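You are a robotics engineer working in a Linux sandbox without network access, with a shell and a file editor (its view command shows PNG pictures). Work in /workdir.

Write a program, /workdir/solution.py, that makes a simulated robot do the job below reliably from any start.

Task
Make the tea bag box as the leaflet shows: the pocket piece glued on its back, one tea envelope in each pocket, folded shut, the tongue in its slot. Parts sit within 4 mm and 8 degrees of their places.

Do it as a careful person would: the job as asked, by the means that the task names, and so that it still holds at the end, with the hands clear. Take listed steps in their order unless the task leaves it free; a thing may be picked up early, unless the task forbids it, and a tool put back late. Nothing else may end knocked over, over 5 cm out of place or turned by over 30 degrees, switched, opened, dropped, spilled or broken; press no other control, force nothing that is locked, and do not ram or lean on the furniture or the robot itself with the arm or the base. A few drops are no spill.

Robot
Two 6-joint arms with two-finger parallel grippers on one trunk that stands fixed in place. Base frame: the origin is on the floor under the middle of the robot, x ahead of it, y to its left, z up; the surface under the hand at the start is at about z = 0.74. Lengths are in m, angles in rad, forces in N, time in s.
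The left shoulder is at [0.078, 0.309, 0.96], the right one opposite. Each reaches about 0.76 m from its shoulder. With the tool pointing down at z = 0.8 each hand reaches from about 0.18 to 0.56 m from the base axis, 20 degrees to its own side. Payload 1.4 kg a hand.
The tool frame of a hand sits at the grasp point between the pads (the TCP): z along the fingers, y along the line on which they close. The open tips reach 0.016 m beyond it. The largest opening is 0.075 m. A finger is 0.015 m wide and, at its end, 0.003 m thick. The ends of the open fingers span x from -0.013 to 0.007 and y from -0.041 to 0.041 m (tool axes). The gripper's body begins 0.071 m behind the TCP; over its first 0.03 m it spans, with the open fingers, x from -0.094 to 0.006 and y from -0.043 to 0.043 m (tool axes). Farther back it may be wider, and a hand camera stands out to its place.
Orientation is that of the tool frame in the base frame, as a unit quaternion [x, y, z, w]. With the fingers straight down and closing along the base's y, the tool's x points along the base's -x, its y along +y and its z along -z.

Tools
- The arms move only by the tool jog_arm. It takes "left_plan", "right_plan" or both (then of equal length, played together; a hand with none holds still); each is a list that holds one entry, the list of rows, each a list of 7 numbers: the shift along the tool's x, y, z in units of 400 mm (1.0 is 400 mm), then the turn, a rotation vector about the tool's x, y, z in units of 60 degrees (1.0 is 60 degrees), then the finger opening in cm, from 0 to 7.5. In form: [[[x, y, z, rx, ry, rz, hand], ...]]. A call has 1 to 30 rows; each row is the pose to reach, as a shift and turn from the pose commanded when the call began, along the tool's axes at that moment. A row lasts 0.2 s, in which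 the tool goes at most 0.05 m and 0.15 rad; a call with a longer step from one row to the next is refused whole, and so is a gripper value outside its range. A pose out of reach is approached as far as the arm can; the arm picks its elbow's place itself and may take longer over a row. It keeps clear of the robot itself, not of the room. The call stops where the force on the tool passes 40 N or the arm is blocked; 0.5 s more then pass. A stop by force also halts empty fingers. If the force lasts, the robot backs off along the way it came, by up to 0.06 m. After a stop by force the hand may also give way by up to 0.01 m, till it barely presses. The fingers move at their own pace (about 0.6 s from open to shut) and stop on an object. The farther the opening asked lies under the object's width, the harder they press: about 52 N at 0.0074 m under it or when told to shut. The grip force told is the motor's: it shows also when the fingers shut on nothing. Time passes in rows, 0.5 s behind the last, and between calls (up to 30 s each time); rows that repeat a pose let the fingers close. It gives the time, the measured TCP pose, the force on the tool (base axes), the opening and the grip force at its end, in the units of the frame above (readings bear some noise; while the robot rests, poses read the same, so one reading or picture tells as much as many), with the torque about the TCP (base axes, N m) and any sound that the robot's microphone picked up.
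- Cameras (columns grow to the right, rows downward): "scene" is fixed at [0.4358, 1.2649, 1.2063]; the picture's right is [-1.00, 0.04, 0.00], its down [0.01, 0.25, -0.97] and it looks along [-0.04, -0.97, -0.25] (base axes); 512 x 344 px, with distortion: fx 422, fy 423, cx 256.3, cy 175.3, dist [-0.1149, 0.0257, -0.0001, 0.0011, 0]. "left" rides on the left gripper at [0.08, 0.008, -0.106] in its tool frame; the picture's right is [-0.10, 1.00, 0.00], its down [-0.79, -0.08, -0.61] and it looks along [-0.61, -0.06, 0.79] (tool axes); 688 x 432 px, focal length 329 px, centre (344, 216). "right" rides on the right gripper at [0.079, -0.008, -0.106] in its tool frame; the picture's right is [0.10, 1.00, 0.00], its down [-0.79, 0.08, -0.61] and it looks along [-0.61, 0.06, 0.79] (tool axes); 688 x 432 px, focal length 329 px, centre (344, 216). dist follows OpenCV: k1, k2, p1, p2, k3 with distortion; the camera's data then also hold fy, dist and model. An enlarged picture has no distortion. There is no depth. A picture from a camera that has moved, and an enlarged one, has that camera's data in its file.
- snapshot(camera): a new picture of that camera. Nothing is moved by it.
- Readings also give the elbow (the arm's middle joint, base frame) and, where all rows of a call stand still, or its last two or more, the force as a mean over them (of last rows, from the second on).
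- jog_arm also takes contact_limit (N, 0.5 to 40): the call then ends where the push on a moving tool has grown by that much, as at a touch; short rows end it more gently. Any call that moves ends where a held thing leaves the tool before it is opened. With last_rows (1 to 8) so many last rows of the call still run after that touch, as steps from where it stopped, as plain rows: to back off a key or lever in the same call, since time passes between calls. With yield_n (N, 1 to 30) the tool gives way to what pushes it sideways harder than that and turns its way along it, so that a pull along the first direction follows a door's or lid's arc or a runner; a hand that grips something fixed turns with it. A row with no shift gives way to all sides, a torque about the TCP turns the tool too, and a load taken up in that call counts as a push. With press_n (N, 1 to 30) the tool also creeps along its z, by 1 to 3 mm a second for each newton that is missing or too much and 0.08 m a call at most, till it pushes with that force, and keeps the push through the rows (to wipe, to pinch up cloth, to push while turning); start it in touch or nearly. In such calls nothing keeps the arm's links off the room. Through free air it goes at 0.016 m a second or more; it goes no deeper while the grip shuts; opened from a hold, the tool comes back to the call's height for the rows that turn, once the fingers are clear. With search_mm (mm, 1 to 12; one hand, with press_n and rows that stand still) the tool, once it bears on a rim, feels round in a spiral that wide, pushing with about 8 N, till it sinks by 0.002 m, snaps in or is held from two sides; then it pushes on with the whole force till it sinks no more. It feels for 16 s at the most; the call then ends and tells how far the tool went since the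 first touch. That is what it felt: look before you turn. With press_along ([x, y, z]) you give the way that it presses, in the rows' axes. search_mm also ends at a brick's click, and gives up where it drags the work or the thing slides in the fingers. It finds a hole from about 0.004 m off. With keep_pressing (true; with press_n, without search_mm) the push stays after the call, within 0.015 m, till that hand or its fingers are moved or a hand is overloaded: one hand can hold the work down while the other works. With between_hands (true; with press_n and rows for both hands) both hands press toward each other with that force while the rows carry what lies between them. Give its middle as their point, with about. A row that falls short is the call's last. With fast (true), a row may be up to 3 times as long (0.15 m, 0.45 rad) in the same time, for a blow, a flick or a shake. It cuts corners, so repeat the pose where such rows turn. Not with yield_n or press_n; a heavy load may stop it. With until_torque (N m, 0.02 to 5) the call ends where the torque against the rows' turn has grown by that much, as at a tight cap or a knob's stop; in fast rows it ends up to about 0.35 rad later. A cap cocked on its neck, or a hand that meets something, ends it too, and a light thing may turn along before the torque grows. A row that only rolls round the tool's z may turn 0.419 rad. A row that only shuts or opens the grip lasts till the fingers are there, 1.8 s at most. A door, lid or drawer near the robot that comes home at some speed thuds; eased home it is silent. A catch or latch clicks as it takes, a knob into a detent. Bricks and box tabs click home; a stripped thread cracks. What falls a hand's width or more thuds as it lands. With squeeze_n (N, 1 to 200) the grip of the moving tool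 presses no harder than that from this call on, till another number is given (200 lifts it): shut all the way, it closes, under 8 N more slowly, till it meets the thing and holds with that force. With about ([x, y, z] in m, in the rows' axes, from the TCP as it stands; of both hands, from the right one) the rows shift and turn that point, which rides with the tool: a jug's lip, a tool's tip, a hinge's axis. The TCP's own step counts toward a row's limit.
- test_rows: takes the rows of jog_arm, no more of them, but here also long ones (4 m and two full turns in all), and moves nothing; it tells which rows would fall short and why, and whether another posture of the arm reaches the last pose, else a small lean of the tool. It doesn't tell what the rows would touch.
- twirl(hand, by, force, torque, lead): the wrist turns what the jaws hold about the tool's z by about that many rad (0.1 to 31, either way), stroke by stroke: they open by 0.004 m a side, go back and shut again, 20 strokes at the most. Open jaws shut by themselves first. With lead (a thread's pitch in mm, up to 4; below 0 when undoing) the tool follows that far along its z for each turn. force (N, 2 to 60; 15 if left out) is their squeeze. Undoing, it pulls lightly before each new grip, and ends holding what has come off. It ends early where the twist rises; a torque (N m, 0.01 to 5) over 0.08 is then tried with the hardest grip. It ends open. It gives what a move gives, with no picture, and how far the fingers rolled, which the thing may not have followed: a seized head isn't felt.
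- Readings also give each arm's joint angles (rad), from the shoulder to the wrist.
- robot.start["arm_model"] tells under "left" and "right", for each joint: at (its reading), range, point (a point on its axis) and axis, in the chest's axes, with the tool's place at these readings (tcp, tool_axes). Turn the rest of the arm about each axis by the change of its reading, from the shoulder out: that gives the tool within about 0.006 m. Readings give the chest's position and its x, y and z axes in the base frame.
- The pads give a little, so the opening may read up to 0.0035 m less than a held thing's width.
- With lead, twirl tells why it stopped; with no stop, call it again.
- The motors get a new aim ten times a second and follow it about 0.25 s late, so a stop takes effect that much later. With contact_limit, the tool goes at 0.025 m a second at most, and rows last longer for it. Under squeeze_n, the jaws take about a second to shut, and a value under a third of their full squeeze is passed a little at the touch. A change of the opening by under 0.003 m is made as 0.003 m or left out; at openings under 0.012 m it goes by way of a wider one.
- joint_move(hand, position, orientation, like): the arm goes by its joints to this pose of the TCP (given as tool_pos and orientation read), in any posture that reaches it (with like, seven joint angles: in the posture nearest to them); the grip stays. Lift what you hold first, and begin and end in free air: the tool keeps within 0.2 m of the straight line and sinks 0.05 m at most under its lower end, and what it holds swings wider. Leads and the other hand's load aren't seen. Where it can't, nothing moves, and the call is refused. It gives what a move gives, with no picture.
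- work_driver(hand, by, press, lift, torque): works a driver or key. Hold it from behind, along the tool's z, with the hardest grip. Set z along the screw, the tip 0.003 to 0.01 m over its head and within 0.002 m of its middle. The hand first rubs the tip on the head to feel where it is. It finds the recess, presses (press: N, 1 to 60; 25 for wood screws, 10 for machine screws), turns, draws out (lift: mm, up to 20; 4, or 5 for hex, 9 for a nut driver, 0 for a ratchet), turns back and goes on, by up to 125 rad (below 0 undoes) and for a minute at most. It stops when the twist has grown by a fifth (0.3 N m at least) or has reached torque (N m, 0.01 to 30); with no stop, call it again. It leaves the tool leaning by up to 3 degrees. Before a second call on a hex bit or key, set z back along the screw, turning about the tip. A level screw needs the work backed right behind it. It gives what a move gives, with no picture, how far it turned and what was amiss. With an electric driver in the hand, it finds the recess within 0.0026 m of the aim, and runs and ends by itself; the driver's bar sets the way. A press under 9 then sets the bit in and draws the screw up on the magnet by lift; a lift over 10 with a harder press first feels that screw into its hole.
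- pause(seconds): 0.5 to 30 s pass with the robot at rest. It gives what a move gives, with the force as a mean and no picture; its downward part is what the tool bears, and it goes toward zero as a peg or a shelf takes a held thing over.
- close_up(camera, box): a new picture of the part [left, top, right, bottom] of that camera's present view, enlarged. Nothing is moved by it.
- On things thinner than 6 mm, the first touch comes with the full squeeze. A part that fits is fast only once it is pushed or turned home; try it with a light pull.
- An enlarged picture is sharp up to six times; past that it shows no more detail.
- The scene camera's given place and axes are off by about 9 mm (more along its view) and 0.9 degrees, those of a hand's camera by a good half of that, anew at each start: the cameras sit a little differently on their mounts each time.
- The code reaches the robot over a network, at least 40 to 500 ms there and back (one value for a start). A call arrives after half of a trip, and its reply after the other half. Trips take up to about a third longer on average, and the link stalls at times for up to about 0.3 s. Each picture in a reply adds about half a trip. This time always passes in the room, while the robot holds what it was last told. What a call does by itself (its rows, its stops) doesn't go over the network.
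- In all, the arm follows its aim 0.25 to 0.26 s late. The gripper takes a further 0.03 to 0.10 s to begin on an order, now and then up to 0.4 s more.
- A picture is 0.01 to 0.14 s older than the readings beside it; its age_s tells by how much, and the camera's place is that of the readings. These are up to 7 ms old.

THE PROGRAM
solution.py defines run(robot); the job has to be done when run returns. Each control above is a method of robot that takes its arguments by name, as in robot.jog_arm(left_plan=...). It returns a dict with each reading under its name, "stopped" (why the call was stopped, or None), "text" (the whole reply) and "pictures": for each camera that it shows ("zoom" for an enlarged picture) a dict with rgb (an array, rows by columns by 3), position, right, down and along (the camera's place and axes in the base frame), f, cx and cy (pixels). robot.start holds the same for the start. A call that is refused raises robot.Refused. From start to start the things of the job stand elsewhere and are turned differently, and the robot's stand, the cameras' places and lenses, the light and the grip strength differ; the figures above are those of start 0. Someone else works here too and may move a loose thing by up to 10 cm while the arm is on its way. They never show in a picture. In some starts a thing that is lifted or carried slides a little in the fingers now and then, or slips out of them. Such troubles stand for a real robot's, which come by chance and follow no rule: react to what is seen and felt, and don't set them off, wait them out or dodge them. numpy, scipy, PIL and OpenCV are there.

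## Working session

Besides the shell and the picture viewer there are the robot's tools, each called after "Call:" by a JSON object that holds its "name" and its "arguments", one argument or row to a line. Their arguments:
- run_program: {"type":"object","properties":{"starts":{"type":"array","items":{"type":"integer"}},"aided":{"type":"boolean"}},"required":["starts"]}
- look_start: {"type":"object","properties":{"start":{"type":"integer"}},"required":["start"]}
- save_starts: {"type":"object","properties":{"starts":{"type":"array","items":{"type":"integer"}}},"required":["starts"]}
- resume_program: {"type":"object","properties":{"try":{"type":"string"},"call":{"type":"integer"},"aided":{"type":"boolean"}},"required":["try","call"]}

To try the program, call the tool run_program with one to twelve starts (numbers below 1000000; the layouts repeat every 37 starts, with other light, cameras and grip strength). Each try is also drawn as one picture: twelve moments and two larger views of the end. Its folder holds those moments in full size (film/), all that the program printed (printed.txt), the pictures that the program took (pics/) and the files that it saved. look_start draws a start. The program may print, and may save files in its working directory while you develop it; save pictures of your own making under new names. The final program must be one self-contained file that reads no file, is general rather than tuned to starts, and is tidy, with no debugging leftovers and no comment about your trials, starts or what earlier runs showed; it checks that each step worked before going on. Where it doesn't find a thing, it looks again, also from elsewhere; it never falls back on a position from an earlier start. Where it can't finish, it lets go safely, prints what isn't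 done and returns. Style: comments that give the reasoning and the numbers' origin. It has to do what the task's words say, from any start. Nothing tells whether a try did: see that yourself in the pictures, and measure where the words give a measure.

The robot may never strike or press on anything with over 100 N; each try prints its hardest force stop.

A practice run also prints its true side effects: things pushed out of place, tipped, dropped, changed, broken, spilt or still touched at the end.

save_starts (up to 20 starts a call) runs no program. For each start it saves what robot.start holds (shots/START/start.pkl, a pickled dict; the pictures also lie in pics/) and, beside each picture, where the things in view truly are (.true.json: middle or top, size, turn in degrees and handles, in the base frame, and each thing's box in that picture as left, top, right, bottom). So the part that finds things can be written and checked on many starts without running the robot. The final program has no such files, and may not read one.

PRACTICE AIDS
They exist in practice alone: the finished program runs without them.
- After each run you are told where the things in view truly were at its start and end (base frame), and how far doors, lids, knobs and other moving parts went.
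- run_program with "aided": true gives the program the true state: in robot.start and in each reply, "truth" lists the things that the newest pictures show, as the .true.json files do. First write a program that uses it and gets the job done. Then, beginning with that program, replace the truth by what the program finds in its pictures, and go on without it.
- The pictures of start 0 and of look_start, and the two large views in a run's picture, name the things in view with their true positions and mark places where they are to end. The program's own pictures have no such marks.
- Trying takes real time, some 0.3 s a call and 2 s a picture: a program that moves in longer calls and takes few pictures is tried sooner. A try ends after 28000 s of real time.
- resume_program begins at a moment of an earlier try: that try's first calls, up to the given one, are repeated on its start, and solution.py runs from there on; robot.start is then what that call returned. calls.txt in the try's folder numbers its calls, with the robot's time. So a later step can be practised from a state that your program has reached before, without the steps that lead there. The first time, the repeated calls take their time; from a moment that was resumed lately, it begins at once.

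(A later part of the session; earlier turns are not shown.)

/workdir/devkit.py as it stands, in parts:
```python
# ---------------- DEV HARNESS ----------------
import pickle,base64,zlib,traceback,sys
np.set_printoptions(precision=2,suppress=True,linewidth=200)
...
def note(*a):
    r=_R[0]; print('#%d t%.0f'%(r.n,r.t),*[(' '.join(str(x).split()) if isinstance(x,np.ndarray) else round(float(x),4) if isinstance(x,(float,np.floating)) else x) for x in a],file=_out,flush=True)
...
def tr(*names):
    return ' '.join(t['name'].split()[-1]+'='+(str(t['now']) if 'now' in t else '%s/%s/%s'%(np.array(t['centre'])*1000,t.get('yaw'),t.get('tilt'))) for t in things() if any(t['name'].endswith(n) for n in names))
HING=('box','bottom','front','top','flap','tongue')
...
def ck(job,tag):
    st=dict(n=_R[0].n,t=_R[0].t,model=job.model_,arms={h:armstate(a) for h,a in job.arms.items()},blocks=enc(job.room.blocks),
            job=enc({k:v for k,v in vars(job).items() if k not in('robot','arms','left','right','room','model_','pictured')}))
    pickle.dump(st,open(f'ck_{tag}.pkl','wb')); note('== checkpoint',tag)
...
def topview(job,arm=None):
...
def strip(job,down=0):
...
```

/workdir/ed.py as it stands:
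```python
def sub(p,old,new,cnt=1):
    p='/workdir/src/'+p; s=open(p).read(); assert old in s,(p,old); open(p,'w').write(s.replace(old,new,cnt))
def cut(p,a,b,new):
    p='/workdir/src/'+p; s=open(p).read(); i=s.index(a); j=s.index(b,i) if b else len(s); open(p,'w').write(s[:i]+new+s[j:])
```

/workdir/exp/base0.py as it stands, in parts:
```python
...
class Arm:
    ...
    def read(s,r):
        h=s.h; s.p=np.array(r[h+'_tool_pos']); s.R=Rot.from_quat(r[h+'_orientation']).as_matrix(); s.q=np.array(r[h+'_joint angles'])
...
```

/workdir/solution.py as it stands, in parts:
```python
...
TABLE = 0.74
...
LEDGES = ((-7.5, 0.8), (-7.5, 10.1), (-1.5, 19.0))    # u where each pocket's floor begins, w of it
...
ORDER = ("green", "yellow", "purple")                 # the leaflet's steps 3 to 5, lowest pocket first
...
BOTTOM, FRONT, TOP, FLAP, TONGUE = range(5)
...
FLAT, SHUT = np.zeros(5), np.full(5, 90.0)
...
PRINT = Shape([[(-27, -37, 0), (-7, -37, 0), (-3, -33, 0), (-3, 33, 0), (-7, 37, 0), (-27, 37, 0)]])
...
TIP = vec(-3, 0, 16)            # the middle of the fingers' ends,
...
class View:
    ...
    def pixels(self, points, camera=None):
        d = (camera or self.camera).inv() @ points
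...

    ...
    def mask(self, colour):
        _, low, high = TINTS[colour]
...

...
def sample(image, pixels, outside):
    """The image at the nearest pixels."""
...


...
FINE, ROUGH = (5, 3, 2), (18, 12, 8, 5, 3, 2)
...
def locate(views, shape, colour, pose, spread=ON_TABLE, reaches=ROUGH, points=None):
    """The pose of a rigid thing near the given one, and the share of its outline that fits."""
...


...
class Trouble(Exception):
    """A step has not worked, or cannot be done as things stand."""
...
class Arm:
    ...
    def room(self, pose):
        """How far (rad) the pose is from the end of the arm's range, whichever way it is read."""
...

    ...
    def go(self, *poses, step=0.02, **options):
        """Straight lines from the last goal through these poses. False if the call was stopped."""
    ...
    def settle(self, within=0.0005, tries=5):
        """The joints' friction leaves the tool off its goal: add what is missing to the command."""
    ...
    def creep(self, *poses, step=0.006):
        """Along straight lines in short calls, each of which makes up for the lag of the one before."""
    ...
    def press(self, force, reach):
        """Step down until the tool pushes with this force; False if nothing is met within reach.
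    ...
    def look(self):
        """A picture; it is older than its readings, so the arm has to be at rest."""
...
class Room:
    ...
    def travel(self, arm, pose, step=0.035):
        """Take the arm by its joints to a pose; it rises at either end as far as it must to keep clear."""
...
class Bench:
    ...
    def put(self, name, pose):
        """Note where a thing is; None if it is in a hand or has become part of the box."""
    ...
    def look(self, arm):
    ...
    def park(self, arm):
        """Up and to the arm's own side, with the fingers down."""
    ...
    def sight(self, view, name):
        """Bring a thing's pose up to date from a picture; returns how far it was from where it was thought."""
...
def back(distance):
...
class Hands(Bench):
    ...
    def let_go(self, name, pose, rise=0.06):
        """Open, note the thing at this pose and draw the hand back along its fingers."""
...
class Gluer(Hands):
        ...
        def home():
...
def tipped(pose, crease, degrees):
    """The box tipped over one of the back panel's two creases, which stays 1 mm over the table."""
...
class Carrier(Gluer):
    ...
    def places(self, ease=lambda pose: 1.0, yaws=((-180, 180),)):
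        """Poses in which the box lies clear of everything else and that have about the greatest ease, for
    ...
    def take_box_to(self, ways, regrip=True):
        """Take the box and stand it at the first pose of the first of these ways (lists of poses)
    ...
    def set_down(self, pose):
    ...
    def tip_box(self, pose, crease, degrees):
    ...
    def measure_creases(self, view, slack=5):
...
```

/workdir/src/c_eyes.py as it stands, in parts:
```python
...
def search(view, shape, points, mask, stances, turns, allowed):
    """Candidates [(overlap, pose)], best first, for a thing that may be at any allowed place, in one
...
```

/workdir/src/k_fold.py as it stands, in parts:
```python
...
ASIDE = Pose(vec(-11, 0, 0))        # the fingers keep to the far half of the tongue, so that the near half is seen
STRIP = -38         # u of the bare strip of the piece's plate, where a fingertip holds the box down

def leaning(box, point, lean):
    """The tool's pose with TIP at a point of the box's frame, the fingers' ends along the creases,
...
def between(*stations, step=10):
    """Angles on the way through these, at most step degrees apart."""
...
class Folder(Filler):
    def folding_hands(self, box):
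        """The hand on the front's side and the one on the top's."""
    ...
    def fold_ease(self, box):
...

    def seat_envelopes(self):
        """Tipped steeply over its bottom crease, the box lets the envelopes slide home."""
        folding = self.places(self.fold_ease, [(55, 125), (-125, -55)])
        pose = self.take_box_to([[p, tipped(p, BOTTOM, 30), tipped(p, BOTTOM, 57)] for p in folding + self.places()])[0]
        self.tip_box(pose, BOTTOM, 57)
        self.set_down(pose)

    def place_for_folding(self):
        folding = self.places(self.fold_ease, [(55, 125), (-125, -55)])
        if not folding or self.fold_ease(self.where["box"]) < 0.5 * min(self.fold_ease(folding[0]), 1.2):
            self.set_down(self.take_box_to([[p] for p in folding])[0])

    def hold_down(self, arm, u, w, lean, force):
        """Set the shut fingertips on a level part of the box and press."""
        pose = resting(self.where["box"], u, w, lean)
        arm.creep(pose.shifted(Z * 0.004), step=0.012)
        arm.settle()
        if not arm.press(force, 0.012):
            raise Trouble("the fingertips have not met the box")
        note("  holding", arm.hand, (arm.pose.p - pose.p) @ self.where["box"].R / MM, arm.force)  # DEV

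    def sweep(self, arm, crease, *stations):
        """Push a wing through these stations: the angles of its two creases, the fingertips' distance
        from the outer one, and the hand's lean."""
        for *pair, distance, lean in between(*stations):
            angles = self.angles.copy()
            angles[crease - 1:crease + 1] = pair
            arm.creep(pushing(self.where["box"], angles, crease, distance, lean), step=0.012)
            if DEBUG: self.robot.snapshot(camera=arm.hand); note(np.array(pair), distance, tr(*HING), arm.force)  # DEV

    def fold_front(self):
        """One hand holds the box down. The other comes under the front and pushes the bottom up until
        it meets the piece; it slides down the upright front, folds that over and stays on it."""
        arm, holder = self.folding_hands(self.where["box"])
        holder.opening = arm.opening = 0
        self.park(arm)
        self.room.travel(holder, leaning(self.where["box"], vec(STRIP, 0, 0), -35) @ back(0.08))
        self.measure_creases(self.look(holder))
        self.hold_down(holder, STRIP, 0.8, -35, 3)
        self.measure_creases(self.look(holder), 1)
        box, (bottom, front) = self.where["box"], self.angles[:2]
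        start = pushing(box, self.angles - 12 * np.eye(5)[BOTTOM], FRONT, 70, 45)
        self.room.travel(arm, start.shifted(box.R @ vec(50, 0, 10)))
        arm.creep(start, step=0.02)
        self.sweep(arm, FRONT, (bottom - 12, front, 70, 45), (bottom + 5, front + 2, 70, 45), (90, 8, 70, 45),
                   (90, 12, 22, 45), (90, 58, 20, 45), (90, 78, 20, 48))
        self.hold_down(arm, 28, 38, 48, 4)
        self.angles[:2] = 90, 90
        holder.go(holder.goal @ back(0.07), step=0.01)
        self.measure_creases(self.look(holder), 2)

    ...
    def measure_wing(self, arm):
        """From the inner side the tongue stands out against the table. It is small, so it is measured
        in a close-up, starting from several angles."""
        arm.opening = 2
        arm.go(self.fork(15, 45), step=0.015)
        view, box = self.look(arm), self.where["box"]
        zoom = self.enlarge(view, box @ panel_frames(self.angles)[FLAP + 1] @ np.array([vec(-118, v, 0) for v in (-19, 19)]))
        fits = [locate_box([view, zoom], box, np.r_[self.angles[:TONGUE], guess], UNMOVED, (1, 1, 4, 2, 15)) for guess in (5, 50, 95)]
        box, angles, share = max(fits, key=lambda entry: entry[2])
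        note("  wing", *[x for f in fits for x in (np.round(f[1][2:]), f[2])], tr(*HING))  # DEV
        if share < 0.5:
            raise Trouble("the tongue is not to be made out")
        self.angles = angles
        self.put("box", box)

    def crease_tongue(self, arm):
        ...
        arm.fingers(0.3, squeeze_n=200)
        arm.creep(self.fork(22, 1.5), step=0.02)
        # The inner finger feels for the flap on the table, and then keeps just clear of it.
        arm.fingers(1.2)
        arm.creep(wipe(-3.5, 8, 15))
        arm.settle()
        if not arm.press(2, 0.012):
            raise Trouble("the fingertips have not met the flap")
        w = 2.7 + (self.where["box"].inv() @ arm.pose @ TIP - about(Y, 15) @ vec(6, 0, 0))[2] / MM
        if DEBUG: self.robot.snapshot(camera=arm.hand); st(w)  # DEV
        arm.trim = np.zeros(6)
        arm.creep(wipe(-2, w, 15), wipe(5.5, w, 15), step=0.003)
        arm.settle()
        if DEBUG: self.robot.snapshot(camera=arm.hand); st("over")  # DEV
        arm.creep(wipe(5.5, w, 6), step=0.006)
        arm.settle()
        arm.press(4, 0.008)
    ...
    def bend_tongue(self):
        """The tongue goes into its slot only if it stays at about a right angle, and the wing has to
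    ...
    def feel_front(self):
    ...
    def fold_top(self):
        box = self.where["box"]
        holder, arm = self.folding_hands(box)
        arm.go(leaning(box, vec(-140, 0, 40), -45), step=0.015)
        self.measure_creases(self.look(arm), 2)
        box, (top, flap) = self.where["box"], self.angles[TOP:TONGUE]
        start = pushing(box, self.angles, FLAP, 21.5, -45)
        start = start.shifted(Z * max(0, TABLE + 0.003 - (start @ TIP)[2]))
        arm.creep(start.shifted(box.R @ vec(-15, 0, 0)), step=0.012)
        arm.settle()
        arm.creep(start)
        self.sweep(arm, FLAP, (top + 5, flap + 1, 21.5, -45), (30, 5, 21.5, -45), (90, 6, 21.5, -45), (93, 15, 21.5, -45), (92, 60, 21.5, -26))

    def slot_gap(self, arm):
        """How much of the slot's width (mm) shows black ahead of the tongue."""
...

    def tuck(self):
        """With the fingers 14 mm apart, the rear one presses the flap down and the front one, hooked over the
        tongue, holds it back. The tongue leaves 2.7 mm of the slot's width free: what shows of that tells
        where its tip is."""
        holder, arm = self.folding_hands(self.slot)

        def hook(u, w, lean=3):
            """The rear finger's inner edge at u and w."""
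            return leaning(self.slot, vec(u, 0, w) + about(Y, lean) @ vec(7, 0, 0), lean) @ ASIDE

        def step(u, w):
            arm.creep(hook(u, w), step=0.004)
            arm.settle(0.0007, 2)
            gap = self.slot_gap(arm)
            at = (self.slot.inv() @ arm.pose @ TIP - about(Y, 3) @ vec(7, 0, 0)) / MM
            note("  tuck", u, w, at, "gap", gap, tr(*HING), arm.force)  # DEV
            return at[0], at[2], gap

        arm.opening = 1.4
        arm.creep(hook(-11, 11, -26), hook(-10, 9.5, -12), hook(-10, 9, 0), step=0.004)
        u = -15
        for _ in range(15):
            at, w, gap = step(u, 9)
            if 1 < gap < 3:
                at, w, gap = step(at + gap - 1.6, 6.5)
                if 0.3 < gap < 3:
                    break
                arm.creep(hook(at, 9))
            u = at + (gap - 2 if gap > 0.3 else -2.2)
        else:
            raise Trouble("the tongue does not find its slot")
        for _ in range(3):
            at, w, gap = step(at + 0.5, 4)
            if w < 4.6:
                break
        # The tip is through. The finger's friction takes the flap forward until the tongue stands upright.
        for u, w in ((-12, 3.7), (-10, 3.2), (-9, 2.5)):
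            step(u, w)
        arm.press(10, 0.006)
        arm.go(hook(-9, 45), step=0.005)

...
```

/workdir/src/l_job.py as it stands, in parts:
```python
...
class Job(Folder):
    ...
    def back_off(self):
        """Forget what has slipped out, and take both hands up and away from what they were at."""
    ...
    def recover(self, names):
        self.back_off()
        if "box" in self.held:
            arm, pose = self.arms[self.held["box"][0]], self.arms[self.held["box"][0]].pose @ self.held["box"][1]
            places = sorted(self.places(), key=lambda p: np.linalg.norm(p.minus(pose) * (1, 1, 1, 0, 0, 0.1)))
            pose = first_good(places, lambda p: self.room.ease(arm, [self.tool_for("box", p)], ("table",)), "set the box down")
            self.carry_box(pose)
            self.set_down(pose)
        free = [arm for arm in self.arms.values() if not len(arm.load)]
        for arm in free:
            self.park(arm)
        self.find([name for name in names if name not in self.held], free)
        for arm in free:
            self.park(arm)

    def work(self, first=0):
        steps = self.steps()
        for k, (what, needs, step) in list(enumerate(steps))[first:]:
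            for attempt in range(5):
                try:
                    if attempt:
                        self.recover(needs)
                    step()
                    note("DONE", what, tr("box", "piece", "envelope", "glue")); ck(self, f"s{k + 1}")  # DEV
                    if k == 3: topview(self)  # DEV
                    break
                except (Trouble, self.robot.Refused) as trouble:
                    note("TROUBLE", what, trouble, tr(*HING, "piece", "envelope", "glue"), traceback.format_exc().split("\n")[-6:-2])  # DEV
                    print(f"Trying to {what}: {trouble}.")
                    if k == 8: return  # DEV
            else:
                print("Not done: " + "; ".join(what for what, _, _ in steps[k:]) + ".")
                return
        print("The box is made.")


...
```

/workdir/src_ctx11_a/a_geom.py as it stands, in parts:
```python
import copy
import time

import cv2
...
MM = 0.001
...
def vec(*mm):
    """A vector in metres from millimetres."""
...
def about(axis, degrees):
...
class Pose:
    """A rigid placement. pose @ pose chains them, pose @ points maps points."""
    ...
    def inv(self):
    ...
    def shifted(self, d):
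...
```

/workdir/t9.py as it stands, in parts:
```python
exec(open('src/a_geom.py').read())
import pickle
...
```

```bash
cd /workdir && cat > t52.py <<'E'
import re,sys,glob,numpy as np
for run in sys.argv[1:]:
  for d in sorted(glob.glob(f'/workdir/runs/{run}*')):
    print(d.split('/')[-1]); h={}
    for l in open(d+'/out.txt'):
        if 'click' in l and '!!' in l: print('   click')
        if ' tuck ' not in l and '  shut ' not in l or 'shut on' in l: continue
        h.update({k:float(v) for k,v in re.findall(r'(top|flap|tongue|bottom|front)=(-?[\d.]+)',l)})
        r=np.radians; t,f,g,b,fr=(h[k] for k in('top','flap','tongue','bottom','front'))
        P=np.array([-46,-.75])+40*np.array([-np.cos(r(t)),np.sin(r(t))]); E=P+30*np.array([-np.cos(r(t+f)),np.sin(r(t+f))]); T=E+9*np.array([-np.cos(r(t+f+g)),np.sin(r(t+f+g))])
        S=np.array([46,-.75])+38*np.array([np.cos(r(b)),np.sin(r(b))])+61.5*np.array([np.cos(r(b+fr)),np.sin(r(b+fr))])+(0,.75)
        m=re.search(r'(tuck.*gap [\d.]+|shut [\d.]+ [\d.]+)',l).group(1); m=re.sub(r'(\d\.\d)\d+',r'\1',m)
        print(' ',l.split()[0],m,'| true gap %.1f tip w %.1f hinge %.1f'%(2.1-(T-S)[0]-.75,(T-S)[1],(E-S)[0]),'top %.0f flap %.0f tongue %.0f'%(t,f,g))
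E
python3 t52.py 066 067 071
```

```text
066_start0
  #967 tuck -14 9 [-13.0 -11.7 8.7] gap 0.0 | true gap 0.3 tip w 2.8 hinge -3.4 top 86 flap 77 tongue 77
  #973 tuck -15.2 9 [-15.7 -10.3 7.8] gap 1.9 | true gap 2.5 tip w 1.1 hinge -5.3 top 83 flap 83 tongue 77
  #979 tuck -15.1 5.5 [-14.7 -10.6 6.1] gap 1.2 | true gap 1.6 tip w -1.1 hinge -4.4 top 84 flap 87 tongue 72
  #985 tuck -12 5.5 [-12.8 -11.3 5.8] gap 0.0 | true gap -0.3 tip w -0.1 hinge -2.7 top 86 flap 82 tongue 73
  #991 tuck -10 5 [-12.5 -11.2 5.5] gap 0.0 | true gap -0.3 tip w -0.1 hinge -2.3 top 87 flap 82 tongue 75
  #998 tuck -8.5 4 [ -9.1 -11.1 5.5] gap 0.0 | true gap -0.3 tip w -0.0 hinge 0.7 top 91 flap 76 tongue 97
  #1005 tuck -8.5 2.5 [-15.4 -10.8 0.9] gap 0.0 | true gap -0.4 tip w -0.5 hinge -6.9 top 79 flap 100 tongue 17
067_start0
  #967 tuck -15 9 [-15.2 -11.5 9.3] gap 1.2 | true gap 2.0 tip w 4.2 hinge -5.5 top 84 flap 77 tongue 77
  #973 tuck -15.6 6.5 [-15.7 -11.2 4.9] gap 0.9 | true gap 1.1 tip w -2.6 hinge -5.3 top 82 flap 93 tongue 57
  #979 tuck -15.2 4 [-15.0 -11.1 4.7] gap 1.3 | true gap 1.6 tip w -2.9 hinge -4.8 top 83 flap 91 tongue 66
  #986 tuck -14.5 4 [-14.1 -11.1 3.1] gap 1.0 | true gap 0.3 tip w -4.2 hinge -4.1 top 84 flap 94 tongue 58
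   click
  #991 tuck -12 3.7 [-12.3 -11.2 2.9] gap 1.2 | true gap 0.5 tip w -6.3 hinge -2.0 top 86 flap 93 tongue 72
  #996 tuck -10 3.2 [ -9.3 -11.3 3.6] gap 1.2 | true gap 0.5 tip w -6.3 hinge -2.0 top 86 flap 93 tongue 72
  #1001 tuck -9 2.5 [ -8.8 -10.8 1.9] gap 1.3 | true gap 0.5 tip w -7.4 hinge -1.7 top 87 flap 94 tongue 72
071_start1
  #1049 tuck -15 9 [-15.1 10.0 11.2] gap 1.4 | true gap 2.4 tip w 7.2 hinge -5.6 top 86 flap 69 tongue 86
  #1055 tuck -15.3 6.5 [-17.4 10.0 5.9] gap 2.5 | true gap 3.0 tip w -0.3 hinge -7.1 top 80 flap 90 tongue 63
  #1061 tuck -16.9 4 [-17.1 10.1 2.6] gap 0.0 | true gap -0.4 tip w -0.4 hinge -6.9 top 79 flap 100 tongue 17
   click
  #1068 tuck -12 3.7 [-11.5 12.5 3.3] gap 0.0 | true gap -2.2 tip w -4.2 hinge -2.8 top 85 flap 94 tongue 46
  #1075 tuck -10 3.2 [-9.5 11.2 2.6] gap 0.0 | true gap -3.0 tip w -5.1 hinge -1.8 top 87 flap 94 tongue 46
  #1080 tuck -9 2.5 [-9.0 11.1 2.5] gap 0.0 | true gap -3.0 tip w -5.1 hinge -1.8 top 87 flap 94 tongue 46
  #1095 shut 0.0 0.8 | true gap -3.4 tip w -5.8 hinge -1.3 top 87 flap 95 tongue 46
  #1102 shut 0.0 0.8 | true gap -3.4 tip w -5.8 hinge -1.3 top 87 flap 95 tongue 46
```

```bash
cd /workdir && cat > /tmp/e.py <<'E'
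exec(open('/workdir/ed.py').read())
sub('k_fold.py','w = 2.7 + (self','w = 2 + (self')
sub('k_fold.py','for guess in (5, 50, 95)]','for guess in (5, 50, 90)]')
sub('k_fold.py','''        self.angles = angles
        self.put("box", box)
''','''        self.angles = np.minimum(angles, 100)       # beyond that the tongue is lost against the flap
        self.put("box", box)
''')
cut('k_fold.py','    def seat_envelopes(self):','    def place_for_folding','''    def seat_envelopes(self):
        """Tipped steeply over its bottom crease, the box lets the envelopes slide home. Their tails are then
        at u = -24.5, so none of their colours may show on the bare strip behind that."""
        folding = self.places(self.fold_ease, [(55, 125), (-125, -55)])
        pose = self.take_box_to([[p, tipped(p, BOTTOM, 30), tipped(p, BOTTOM, 57)] for p in folding + self.places()])[0]
        self.tip_box(pose, BOTTOM, 57)
        self.set_down(pose)
        view = self.place_for_folding()
        for name, (_, floor) in zip(ORDER, LEDGES):
            shares = [sample(view.mask(name), view.pixels(self.where["box"] @ np.array([vec(u, v, floor + 2.5) for v in range(-20, 21, 2)])), 0).mean() for u in range(-22, -36, -2)]; note("  tail", name, np.array(shares), tr("box", "envelope"))  # DEV
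            behind = self.where["box"] @ np.array([vec(-31, v, floor + 2.5) for v in range(-20, 21, 2)])
            if sample(view.mask(name), view.pixels(behind), 0).mean() > 0.4:
                raise Trouble(f"the {name} envelope has not slid home")

''')
cut('k_fold.py','    def place_for_folding(self):','    def hold_down','''    def place_for_folding(self):
        """See to it that the box lies well for both hands, and take a picture of it from over the strip."""
        if self.fold_ease(self.where["box"]) < 0.7:
            folding = self.places(self.fold_ease, [(55, 125), (-125, -55)])
            if not folding or self.fold_ease(self.where["box"]) < 0.5 * self.fold_ease(folding[0]):
                self.set_down(self.take_box_to([[p] for p in folding])[0])
        arm, holder = self.folding_hands(self.where["box"])
        holder.opening = arm.opening = 0
        self.park(arm)
        self.room.travel(holder, leaning(self.where["box"], vec(STRIP - 10, 0, 75), -35))
        view = self.look(holder)
        self.sight(view, "box")
        self.measure_creases(view)
        return view

''')
cut('k_fold.py','''        holder.opening = arm.opening = 0
        self.park(arm)
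        self.room.travel(holder, leaning(self.where["box"], vec(STRIP, 0, 0), -35) @ back(0.08))''','        self.hold_down(holder, STRIP','')
sub('k_fold.py','''        from the outer one, and the hand's lean."""
        for *pair, distance, lean in between(*stations):
            angles = self.angles.copy()
''','''        from the outer one, and the hand's lean. A wing that has been folded before starts further on."""
        least = (*stations[0][:2], -np.inf, -np.inf)
        for *pair, distance, lean in between(*np.maximum(stations, least)):
            angles = self.angles.copy()
''')
sub('k_fold.py','''        arm.go(leaning(box, vec(-140, 0, 40), -45), step=0.015)
        self.measure_creases(self.look(arm), 2)
''','''        arm.opening = 0
        arm.go(leaning(box, vec(-50, 0, 85), -10), leaning(box, vec(-140, 0, 50), -45), step=0.015)
        self.measure_creases(self.look(arm), (1, 1, 5, 5, 2))
''')
cut('k_fold.py','    def tuck(self):',None,'''    def tuck(self):
        """With the fingers 14 mm apart, the rear one presses the flap down and carries it along by friction, and
        the front one is hooked over the tongue. The tongue leaves 2.7 mm of the slot's width free: what shows
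        of that tells where its tip is. False if it does not find the slot."""
        arm = self.folding_hands(self.slot)[1]

        def hook(u, w, lean=3):
            """The rear finger's inner edge at u and w."""
            return leaning(self.slot, vec(u, 0, w) + about(Y, lean) @ vec(7, 0, 0), lean) @ ASIDE

        def step(u, w):
            arm.creep(hook(u, w), step=0.004)
            arm.settle(0.001, 2)
            gap = self.slot_gap(arm)
            at = (self.slot.inv() @ arm.pose @ TIP - about(Y, 3) @ vec(7, 0, 0)) / MM
            note("  tuck", u, w, at, "gap", gap, tr(*HING), arm.force)  # DEV
            return at[0], at[2], gap

        def find_slot():
            """The tip is lined up at w = 9, just above the front. At 5.4 it is either 2 mm deep in the slot, or it
            bears on the rim, and then it drops in as it is moved on. Returns the finger's u."""
            u = -11.5
            for _ in range(12):
                at, w, gap = step(u, 9)
                if 0.3 < gap < 2.5:
                    at, w, gap = step(at + gap - 0.3, 5.4)
                    for _ in range(4):
                        if w < 6.1 and 0.3 < gap < 1.9:
                            return at
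                        at, w, gap = step(at + (gap - 1 if gap > 0.3 else -1.5), 5.4)
                    arm.creep(hook(at, 9))
                u = at + (gap - 1.2 if gap > 0.3 else -1.8)

        arm.opening = 1.4
        arm.creep(hook(-11, 11, -26), hook(-10, 9.5, -12), hook(-10, 9.5, 0), step=0.004)
        u = find_slot()
        if u is not None:
            # The flap is taken forward until the tongue stands upright, and pressed home.
            if DEBUG: step(u + 3, 5); step(u + 6, 4.5); step(u + 7, 3)  # DEV
            if not DEBUG:  # DEV
              arm.creep(hook(u + 3, 5), hook(u + 6, 4.5), hook(u + 7, 3), step=0.002)
            arm.press(10, 0.006)
        arm.go(arm.goal.shifted(Z * 0.04), step=0.005)
        return u is not None

    def is_shut(self, arm):
        """Whether the flap stays down over the slot's edge, by its white print."""
        if DEBUG: self.slot_gap(arm)  # DEV
        share = locate([self.look(arm)], PRINT, "white", self.slot @ Pose(vec(-1, 0, 1.5)), (0.002, 0.002, 0.001, 0.01, 0.01, 0.02), FINE)[1]
        note("  shut", 0.0, share, arm.clicks, tr(*HING))  # DEV
        return share > 0.5

    def shut(self):
        self.place_for_folding()
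        holder, arm = self.folding_hands(self.where["box"])
        self.fold_front()
        ck(self, "front")  # DEV
        self.bend_tongue()
        ck(self, "bent")  # DEV
        self.feel_front()
        for _ in range(3):
            self.fold_top()
            ck(self, "over")  # DEV
            if self.tuck() and self.is_shut(arm):
                self.angles = SHUT.copy()
                self.put("box", self.where["box"])
                holder.go(holder.goal @ back(0.07), step=0.006)
                if self.is_shut(arm):
                    return
                break
            self.angles[TOP:TONGUE] = SPRUNG
        raise Trouble("the tongue has not caught in its slot")
''')
sub('k_fold.py','''STRIP = -38 ''','''SPRUNG = 54         # degrees; where a crease comes to rest after it has been folded square
STRIP = -38 ''')
sub('k_fold.py','''            if not DEBUG:  # DEV
              arm.creep(hook(u + 3, 5), hook(u + 6, 4.5), hook(u + 7, 3), step=0.002)
''','''            arm.creep(hook(u + 3, 5), hook(u + 6, 4.5), hook(u + 7, 3), step=0.002)
''')
sub('k_fold.py','''            if DEBUG: step(u + 3, 5); step(u + 6, 4.5); step(u + 7, 3)  # DEV
''','')
cut('l_job.py','    def work(self',None,'''    def finish(self):
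        """Whatever is still held is lowered until it rests and let go, and both hands are taken clear."""
        def release(name):
            arm = self.arms[self.held[name][0]]
            height = (arm.pose @ arm.load)[:, 2].min() - TABLE
            arm.go(arm.goal.shifted(Z * -height), step=0.005, contact_limit=6)
            self.let_go(name, None)

        for action, *arguments in [(self.back_off,), *((release, name) for name in self.held), (self.park, self.left), (self.park, self.right)]:
            with contextlib.suppress(Trouble, self.robot.Refused, KeyError):
                action(*arguments)

    def work(self, first=0):
        steps = self.steps()
        for k, (what, needs, step) in list(enumerate(steps))[first:]:
            for attempt in range(5):
                try:
                    if attempt:
                        self.recover(needs)
                    step()
                    note("DONE", what, tr("box", "piece", "envelope", "glue")); ck(self, f"s{k + 1}")  # DEV
                    if k == 3 and TOPVIEW: topview(self)  # DEV
                    break
                except (Trouble, self.robot.Refused) as trouble:
                    note("TROUBLE", what, trouble, tr(*HING, "piece", "envelope", "glue"), traceback.format_exc().split("\\n")[-6:-2])  # DEV
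                    print(f"Trying to {what}: {trouble}.")
                    if k == 8 and attempt: return  # DEV
            else:
                print("Not done: " + "; ".join(what for what, _, _ in steps[k:]) + ".")
                break
        else:
            print("The box is made.")
        self.finish()


DEBUG = False; TOPVIEW = True  # DEV
''')
sub('l_job.py','''        self.back_off()
        if "box" in self.held:''','''        self.back_off()
        self.angles[:TONGUE] = np.minimum(self.angles[:TONGUE], SPRUNG)
        if "box" in self.held:''')
sub('a_geom.py','import copy\nimport time\n','import contextlib\nimport copy\n')
E
python3 /tmp/e.py; sed -i 's/^import pickle,base64,zlib,traceback,sys/import pickle,base64,zlib,traceback,sys,time/' devkit.py; sed -n '/def fold_front/,/def fork/p' src/k_fold.py; python3 build.py m1.py; python3 -m pyflakes solution.py 2>&1 | head
```

```text
    def fold_front(self):
        """One hand holds the box down. The other comes under the front and pushes the bottom up until
        it meets the piece; it slides down the upright front, folds that over and stays on it."""
        arm, holder = self.folding_hands(self.where["box"])
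        self.hold_down(holder, STRIP, 0.8, -35, 3)
        self.measure_creases(self.look(holder), 1)
        box, (bottom, front) = self.where["box"], self.angles[:2]
        start = pushing(box, self.angles - 12 * np.eye(5)[BOTTOM], FRONT, 70, 45)
        self.room.travel(arm, start.shifted(box.R @ vec(50, 0, 10)))
        arm.creep(start, step=0.02)
        self.sweep(arm, FRONT, (bottom - 12, front, 70, 45), (bottom + 5, front + 2, 70, 45), (90, 8, 70, 45),
                   (90, 12, 22, 45), (90, 58, 20, 45), (90, 78, 20, 48))
        self.hold_down(arm, 28, 38, 48, 4)
        self.angles[:2] = 90, 90
        holder.go(holder.goal @ back(0.07), step=0.01)
        self.measure_creases(self.look(holder), 2)

    def fork(self, lean, gap, top=None):
python3.13: No module named pyflakes
```

Call:
{"name": "run_program", "arguments": {
  "starts": [2,3,4,5,6,7],
  "aided": true
}}

```text
start 2: the program ran to its end; ended at 1132 s after 967 calls; force stops 0; side effects: none; picture: runs/073_start2/film.png
truly, at the start (base frame, m): tea bag box middle [0.346, 0.013, 0.741], turned -46.0 degrees; pleated pocket piece middle [0.338, 0.309, 0.792], turned -110.0 degrees; tea envelope middle [0.465, -0.203, 0.782], turned -82.0 degrees; tea envelope middle [0.287, -0.227, 0.782], turned -82.0 degrees; tea envelope middle [0.376, -0.215, 0.782], turned -82.0 degrees; sachet board middle [0.376, -0.215, 0.753], turned -82.0 degrees; tea bag box front middle [0.253, -0.076, 0.741], turned to 0.0 degrees (shut 90.0, open 0.0); tea bag box bottom middle [0.299, -0.032, 0.741], turned to 0.0 degrees (shut 90.0, open 0.0); tea bag box top middle [0.394, 0.059, 0.741], turned to 0.0 degrees (shut 90.0, open 0.0); tea bag box flap middle [0.419, 0.083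, 0.741], turned to 0.0 degrees (shut 90.0, open 0.0); tea bag box tongue middle [0.433, 0.096, 0.741], turned to 0.0 degrees (shut 90.0, open 0.0); craft glue middle [0.472, 0.26, 0.814], turned -110.0 degrees; glue board middle [0.392, 0.289, 0.765], turned -110.0 degrees
truly, at the end (base frame, m): tea bag box middle [0.289, 0.059, 0.741], turned -178.0 degrees; pleated pocket piece middle [0.289, 0.06, 0.759], turned -178.0 degrees; tea envelope middle [0.289, 0.069, 0.754], turned -178.0 degrees; tea envelope middle [0.287, 0.069, 0.763], turned -178.0 degrees; craft glue middle [0.471, 0.259, 0.814], turned -109.0 degrees; glue board middle [0.392, 0.289, 0.765], turned -110.0 degrees; sachet board middle [0.376, -0.215, 0.753], turned -82.0 degrees; tea bag box bottom middle [0.287, 0.105, 0.76], turned to 90.0 degrees (shut 90.0, open 0.0); tea bag box front middle [0.288, 0.061, 0.778], turned to 90.8 degrees (shut 90.0, open 0.0); tea bag box tongue middle [0.289, 0.044, 0.775], turned to 100.1 degrees (shut 90.0, open 0.0); tea bag box flap middle [0.29, 0.03, 0.78], turned to 89.7 degrees (shut 90.0, open 0.0); tea bag box top middle [0.29, 0.014, 0.761], turned to 92.6 degrees (shut 90.0, open 0.0)
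truly, parts that move: tea bag box front turns from 90 (shut) to 0 (open) degrees: 0 at the start, 0 to 90.9 on the way, 90.8 at the end; tea bag box bottom turns from 90 (shut) to 0 (open) degrees: 0 at the start, 0 to 90.1 on the way, 90 at the end; tea bag box top turns from 90 (shut) to 0 (open) degrees: 0 at the start, 0 to 92.8 on the way, 92.6 at the end; tea bag box flap turns from 90 (shut) to 0 (open) degrees: 0 at the start, -0.7 to 89.7 on the way, 89.7 at the end; tea bag box tongue turns from 90 (shut) to 0 (open) degrees: 0 at the start, 0 to 168 on the way, 100.1 at the end
The box is made.

start 3: the program ran to its end; ended at 1613 s after 1199 calls; force stops 0; side effects: none; picture: runs/073_start3/film.png
truly, at the start (base frame, m): tea bag box middle [0.497, 0.048, 0.741], turned -164.0 degrees; pleated pocket piece middle [0.431, 0.317, 0.792], turned -71.0 degrees; tea envelope middle [0.573, -0.21, 0.782], turned -97.0 degrees; tea envelope middle [0.395, -0.188, 0.782], turned -97.0 degrees; tea envelope middle [0.484, -0.199, 0.782], turned -97.0 degrees; sachet board middle [0.484, -0.199, 0.753], turned -97.0 degrees; tea bag box front middle [0.462, 0.172, 0.741], turned to 0.0 degrees (shut 90.0, open 0.0); tea bag box bottom middle [0.479, 0.111, 0.741], turned to 0.0 degrees (shut 90.0, open 0.0); tea bag box tongue middle [0.53, -0.068, 0.741], turned to 0.0 degrees (shut 90.0, open 0.0); tea bag box flap middle [0.524, -0.049, 0.741], turned to 0.0 degrees (shut 90.0, open 0.0); tea bag box top middle [0.515, -0.015, 0.741], turned to 0.0 degrees (shut 90.0, open 0.0); glue board middle [0.486, 0.335, 0.765], turned -71.0 degrees; craft glue middle [0.566, 0.362, 0.814], turned -71.0 degrees
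truly, at the end (base frame, m): tea bag box middle [0.293, 0.096, 0.741], turned -177.0 degrees; pleated pocket piece middle [0.293, 0.097, 0.759], turned -177.0 degrees; tea envelope middle [0.293, 0.106, 0.763], turned -177.0 degrees; tea bag box front middle [0.293, 0.102, 0.778], turned to 96.8 degrees (shut 90.0, open 0.0); tea bag box bottom middle [0.291, 0.144, 0.76], turned to 83.7 degrees (shut 90.0, open 0.0); sachet board middle [0.484, -0.199, 0.753], turned -97.0 degrees; tea bag box tongue middle [0.294, 0.085, 0.775], turned to 103.5 degrees (shut 90.0, open 0.0); tea bag box flap middle [0.294, 0.071, 0.78], turned to 82.9 degrees (shut 90.0, open 0.0); craft glue middle [0.568, 0.362, 0.814], turned -74.0 degrees; tea bag box top middle [0.295, 0.053, 0.761], turned to 98.5 degrees (shut 90.0, open 0.0); glue board middle [0.486, 0.335, 0.765], turned -72.0 degrees
truly, parts that move: tea bag box front turns from 90 (shut) to 0 (open) degrees: 0 at the start, -0.2 to 99.6 on the way, 96.8 at the end; tea bag box bottom turns from 90 (shut) to 0 (open) degrees: 0 at the start, 0 to 88.7 on the way, 83.7 at the end; tea bag box tongue turns from 90 (shut) to 0 (open) degrees: 0 at the start, 0 to 169.8 on the way, 103.5 at the end; tea bag box flap turns from 90 (shut) to 0 (open) degrees: 0 at the start, -1 to 83 on the way, 82.9 at the end; tea bag box top turns from 90 (shut) to 0 (open) degrees: 0 at the start, 0 to 98.7 on the way, 98.5 at the end
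Trying to fold the box shut: the tongue has not caught in its slot.
Trying to fold the box shut: the box is not to be seen.

start 4: the program ran to its end; ended at 681 s after 576 calls; force stops 0; side effects: none; picture: runs/073_start4/film.png
truly, at the start (base frame, m): tea bag box middle [0.431, 0.126, 0.741], turned 125.0 degrees; pleated pocket piece middle [0.358, 0.385, 0.792], turned -100.0 degrees; tea envelope middle [0.519, -0.115, 0.782], turned -88.0 degrees; tea envelope middle [0.339, -0.121, 0.782], turned -88.0 degrees; tea envelope middle [0.429, -0.118, 0.782], turned -88.0 degrees; tea bag box top middle [0.377, 0.088, 0.741], turned to 0.0 degrees (shut 90.0, open 0.0); tea bag box flap middle [0.349, 0.068, 0.741], turned to 0.0 degrees (shut 90.0, open 0.0); tea bag box tongue middle [0.333, 0.057, 0.741], turned to 0.0 degrees (shut 90.0, open 0.0); tea bag box bottom middle [0.485, 0.163, 0.741], turned to 0.0 degrees (shut 90.0, open 0.0); craft glue middle [0.499, 0.361, 0.814], turned -100.0 degrees; tea bag box front middle [0.537, 0.199, 0.741], turned to 0.0 degrees (shut 90.0, open 0.0); glue board middle [0.415, 0.375, 0.765], turned -100.0 degrees; sachet board middle [0.429, -0.118, 0.753], turned -88.0 degrees
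truly, at the end (base frame, m): tea bag box middle [0.354, 0.11, 0.741], turned 170.0 degrees; pleated pocket piece middle [0.354, 0.11, 0.759], turned 169.0 degrees; tea envelope middle [0.346, 0.075, 0.746], turned 168.0 degrees; tea envelope middle [0.339, -0.121, 0.782], turned -88.0 degrees; tea envelope middle [0.429, -0.118, 0.782], turned -88.0 degrees; craft glue middle [0.498, 0.36, 0.814], turned -100.0 degrees; tea bag box front middle [0.377, 0.236, 0.741], turned to -0.0 degrees (shut 90.0, open 0.0); glue board middle [0.415, 0.375, 0.765], turned -100.0 degrees; tea bag box bottom middle [0.365, 0.174, 0.741], turned to 0.0 degrees (shut 90.0, open 0.0); sachet board middle [0.429, -0.118, 0.753], turned -88.0 degrees; tea bag box top middle [0.342, 0.045, 0.744], turned to 8.0 degrees (shut 90.0, open 0.0); tea bag box tongue middle [0.332, -0.007, 0.752], turned to 1.3 degrees (shut 90.0, open 0.0); tea bag box flap middle [0.336, 0.012, 0.749], turned to 1.1 degrees (shut 90.0, open 0.0)
truly, parts that move: tea bag box top turns from 90 (shut) to 0 (open) degrees: 0 at the start, 0 to 29.8 on the way, 8 at the end; tea bag box flap turns from 90 (shut) to 0 (open) degrees: 0 at the start, 0 to 10.8 on the way, 1.1 at the end; tea bag box tongue turns from 90 (shut) to 0 (open) degrees: 0 at the start, 0 to 4 on the way, 1.3 at the end; tea bag box bottom turns from 90 (shut) to 0 (open) degrees: 0 at the start, 0 to 0.2 on the way, 0 at the end; tea bag box front turns from 90 (shut) to 0 (open) degrees: 0 at the start, 0 to 0 on the way, -0 at the end
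Trying to put the green envelope in: the box is not where it was.
Trying to put the green envelope in: the box is not where it was.
Trying to put the green envelope in: the box is not to be seen.
Trying to put the green envelope in: the box is not to be seen.
Trying to put the green envelope in: the box is not to be seen.
Not done: put the green envelope in; put the yellow envelope in; put the purple envelope in; slide the envelopes home; fold the box shut.

start 5: the program ran to its end; ended at 1126 s after 860 calls; force stops 2, the hardest at 49 N; side effects: cozy front is still touched; cozy purple is still touched; cozy board l is still touched; picture: runs/073_start5/film.png
truly, at the start (base frame, m): tea bag box middle [0.425, 0.023, 0.741], turned -64.0 degrees; pleated pocket piece middle [0.398, 0.274, 0.792], turned -96.0 degrees; tea envelope middle [0.514, -0.203, 0.782], turned -80.0 degrees; tea envelope middle [0.337, -0.236, 0.782], turned -80.0 degrees; tea envelope middle [0.426, -0.22, 0.782], turned -80.0 degrees; tea bag box front middle [0.31, -0.033, 0.741], turned to 0.0 degrees (shut 90.0, open 0.0); tea bag box bottom middle [0.367, -0.005, 0.741], turned to 0.0 degrees (shut 90.0, open 0.0); sachet board middle [0.426, -0.22, 0.753], turned -80.0 degrees; tea bag box top middle [0.485, 0.052, 0.741], turned to 0.0 degrees (shut 90.0, open 0.0); tea bag box flap middle [0.516, 0.067, 0.741], turned to 0.0 degrees (shut 90.0, open 0.0); tea bag box tongue middle [0.533, 0.076, 0.741], turned to 0.0 degrees (shut 90.0, open 0.0); glue board middle [0.455, 0.268, 0.765], turned -96.0 degrees; craft glue middle [0.54, 0.259, 0.814], turned -96.0 degrees; leaflet middle [0.702, -0.046, 0.873], turned -91.0 degrees
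truly, at the end (base frame, m): tea bag box middle [0.303, 0.065, 0.741], turned 174.0 degrees; pleated pocket piece middle [0.304, 0.069, 0.759], turned 175.0 degrees; tea envelope middle [0.301, 0.042, 0.745], turned 174.0 degrees; tea envelope middle [0.301, 0.044, 0.752], turned 175.0 degrees; tea envelope middle [0.301, 0.044, 0.76], turned 175.0 degrees; tea bag box top middle [0.296, 0.0, 0.742], turned to 3.4 degrees (shut 90.0, open 0.0); tea bag box front middle [0.315, 0.193, 0.743], turned to 2.7 degrees (shut 90.0, open 0.0); tea bag box flap middle [0.293, -0.035, 0.744], turned to 1.1 degrees (shut 90.0, open 0.0); tea bag box tongue middle [0.291, -0.054, 0.746], turned to -0.0 degrees (shut 90.0, open 0.0); tea bag box bottom middle [0.309, 0.13, 0.741], turned to -0.0 degrees (shut 90.0, open 0.0); glue board middle [0.457, 0.278, 0.765], turned -99.0 degrees; craft glue middle [0.541, 0.265, 0.814], turned -99.0 degrees; sachet board middle [0.426, -0.22, 0.753], turned -80.0 degrees; leaflet middle [0.702, -0.046, 0.873], turned -91.0 degrees
truly, parts that move: tea bag box front turns from 90 (shut) to 0 (open) degrees: 0 at the start, 0 to 17.4 on the way, 2.7 at the end; tea bag box bottom turns from 90 (shut) to 0 (open) degrees: 0 at the start, 0 to 7.2 on the way, -0 at the end; tea bag box top turns from 90 (shut) to 0 (open) degrees: 0 at the start, 0 to 31.1 on the way, 3.4 at the end; tea bag box flap turns from 90 (shut) to 0 (open) degrees: 0 at the start, 0 to 1.2 on the way, 1.1 at the end; tea bag box tongue turns from 90 (shut) to 0 (open) degrees: 0 at the start, 0 to 0 on the way, -0 at the end
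Trying to put the green envelope in: the green envelope has turned in the fingers.
Trying to fold the box shut: the left hand was stopped on its way.
Trying to fold the box shut: the left hand was stopped.

start 6: the program ran to its end; ended at 1402 s after 1315 calls; force stops 0; side effects: cozy front is still touched; picture: runs/073_start6/film.png
truly, at the start (base frame, m): tea bag box middle [0.51, 0.035, 0.741], turned -47.0 degrees; pleated pocket piece middle [0.454, 0.349, 0.792], turned -91.0 degrees; tea envelope middle [0.565, -0.205, 0.782], turned -85.0 degrees; tea envelope middle [0.385, -0.22, 0.782], turned -85.0 degrees; tea envelope middle [0.475, -0.212, 0.782], turned -85.0 degrees; tea bag box bottom middle [0.463, -0.009, 0.741], turned to 0.0 degrees (shut 90.0, open 0.0); tea bag box front middle [0.417, -0.053, 0.741], turned to 0.0 degrees (shut 90.0, open 0.0); tea bag box top middle [0.558, 0.081, 0.741], turned to 0.0 degrees (shut 90.0, open 0.0); tea bag box flap middle [0.583, 0.105, 0.741], turned to 0.0 degrees (shut 90.0, open 0.0); tea bag box tongue middle [0.598, 0.118, 0.741], turned to 0.0 degrees (shut 90.0, open 0.0); glue board middle [0.512, 0.348, 0.765], turned -91.0 degrees; craft glue middle [0.597, 0.346, 0.814], turned -91.0 degrees; sachet board middle [0.475, -0.212, 0.753], turned -85.0 degrees
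truly, at the end (base frame, m): tea bag box middle [0.315, 0.076, 0.741], turned -176.0 degrees; pleated pocket piece middle [0.314, 0.074, 0.759], turned -176.0 degrees; tea envelope middle [0.315, 0.083, 0.745], turned -176.0 degrees; tea envelope middle [0.315, 0.083, 0.754], turned -176.0 degrees; tea envelope middle [0.313, 0.083, 0.763], turned -176.0 degrees; tea bag box front middle [0.311, 0.123, 0.775], turned to 131.9 degrees (shut 90.0, open 0.0); tea bag box tongue middle [0.322, -0.027, 0.774], turned to 98.7 degrees (shut 90.0, open 0.0); tea bag box flap middle [0.322, -0.019, 0.761], turned to 28.9 degrees (shut 90.0, open 0.0); tea bag box bottom middle [0.31, 0.14, 0.745], turned to 12.5 degrees (shut 90.0, open 0.0); tea bag box top middle [0.319, 0.011, 0.746], turned to 14.4 degrees (shut 90.0, open 0.0); sachet board middle [0.475, -0.212, 0.753], turned -85.0 degrees; glue board middle [0.512, 0.348, 0.765], turned -91.0 degrees; craft glue middle [0.596, 0.346, 0.814], turned -90.0 degrees
truly, parts that move: tea bag box bottom turns from 90 (shut) to 0 (open) degrees: 0 at the start, 0 to 93.9 on the way, 12.5 at the end; tea bag box front turns from 90 (shut) to 0 (open) degrees: 0 at the start, 0 to 131.9 on the way, 131.9 at the end; tea bag box top turns from 90 (shut) to 0 (open) degrees: 0 at the start, 0 to 46.5 on the way, 14.4 at the end; tea bag box flap turns from 90 (shut) to 0 (open) degrees: 0 at the start, -0.9 to 58.4 on the way, 28.9 at the end; tea bag box tongue turns from 90 (shut) to 0 (open) degrees: 0 at the start, 0 to 170.7 on the way, 98.7 at the end
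Trying to fold the box shut: the box is not to be made out.
Trying to fold the box shut: the box is not to be made out.

start 7: the program ran to its end; ended at 736 s after 580 calls; force stops 0; side effects: none; picture: runs/073_start7/film.png
truly, at the start (base frame, m): tea bag box middle [0.365, -0.049, 0.741], turned -110.0 degrees; pleated pocket piece middle [0.269, 0.248, 0.792], turned -85.0 degrees; tea envelope middle [0.422, -0.286, 0.782], turned -89.0 degrees; tea envelope middle [0.332, -0.288, 0.782], turned -89.0 degrees; tea bag box front middle [0.244, -0.004, 0.741], turned to 0.0 degrees (shut 90.0, open 0.0); tea bag box bottom middle [0.304, -0.026, 0.741], turned to 0.0 degrees (shut 90.0, open 0.0); sachet board middle [0.332, -0.288, 0.753], turned -89.0 degrees; tea bag box top middle [0.427, -0.071, 0.741], turned to 0.0 degrees (shut 90.0, open 0.0); craft glue middle [0.411, 0.26, 0.814], turned -85.0 degrees; tea bag box flap middle [0.459, -0.083, 0.741], turned to 0.0 degrees (shut 90.0, open 0.0); glue board middle [0.327, 0.253, 0.765], turned -85.0 degrees; tea bag box tongue middle [0.477, -0.09, 0.741], turned to 0.0 degrees (shut 90.0, open 0.0); leaflet middle [0.701, -0.085, 0.873], turned -96.0 degrees
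truly, at the end (base frame, m): tea bag box middle [0.335, -0.003, 0.741], turned 161.0 degrees; pleated pocket piece middle [0.336, -0.004, 0.759], turned 161.0 degrees; tea envelope middle [0.327, -0.025, 0.746], turned 161.0 degrees; tea envelope middle [0.242, -0.29, 0.782], turned -89.0 degrees; tea envelope middle [0.332, -0.288, 0.782], turned -89.0 degrees; craft glue middle [0.411, 0.26, 0.814], turned -85.0 degrees; sachet board middle [0.332, -0.288, 0.753], turned -89.0 degrees; glue board middle [0.327, 0.253, 0.765], turned -85.0 degrees; tea bag box tongue middle [0.296, -0.115, 0.757], turned to -0.0 degrees (shut 90.0, open 0.0); tea bag box flap middle [0.303, -0.097, 0.753], turned to 1.3 degrees (shut 90.0, open 0.0); tea bag box front middle [0.377, 0.118, 0.741], turned to 0.1 degrees (shut 90.0, open 0.0); tea bag box top middle [0.314, -0.065, 0.745], turned to 12.2 degrees (shut 90.0, open 0.0); tea bag box bottom middle [0.357, 0.058, 0.741], turned to -0.0 degrees (shut 90.0, open 0.0); tea towel middle [0.526, 0.517, 0.761], its own corners [[0.407, 0.588, 0.747], [0.407, 0.432, 0.759], [0.643, 0.446, 0.747], [0.643, 0.587, 0.747]], 32% lying open; linen tray middle [0.525, 0.515, 0.76], turned -90.0 degrees
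truly, parts that move: tea bag box front turns from 90 (shut) to 0 (open) degrees: 0 at the start, 0 to 0.1 on the way, 0.1 at the end; tea bag box bottom turns from 90 (shut) to 0 (open) degrees: 0 at the start, -0.2 to 0 on the way, -0 at the end; tea bag box top turns from 90 (shut) to 0 (open) degrees: 0 at the start, 0 to 28.4 on the way, 12.2 at the end; tea bag box flap turns from 90 (shut) to 0 (open) degrees: 0 at the start, 0 to 2.8 on the way, 1.3 at the end; tea bag box tongue turns from 90 (shut) to 0 (open) degrees: 0 at the start, 0 to 0 on the way, -0 at the end
Trying to put the yellow envelope in: no room to take the yellow.
Trying to put the yellow envelope in: no room to take the yellow.
Trying to put the yellow envelope in: no room to take the yellow.
Trying to put the yellow envelope in: no room to take the yellow.
Trying to put the yellow envelope in: no room to take the yellow.
Not done: put the yellow envelope in; put the purple envelope in; slide the envelopes home; fold the box shut.
```

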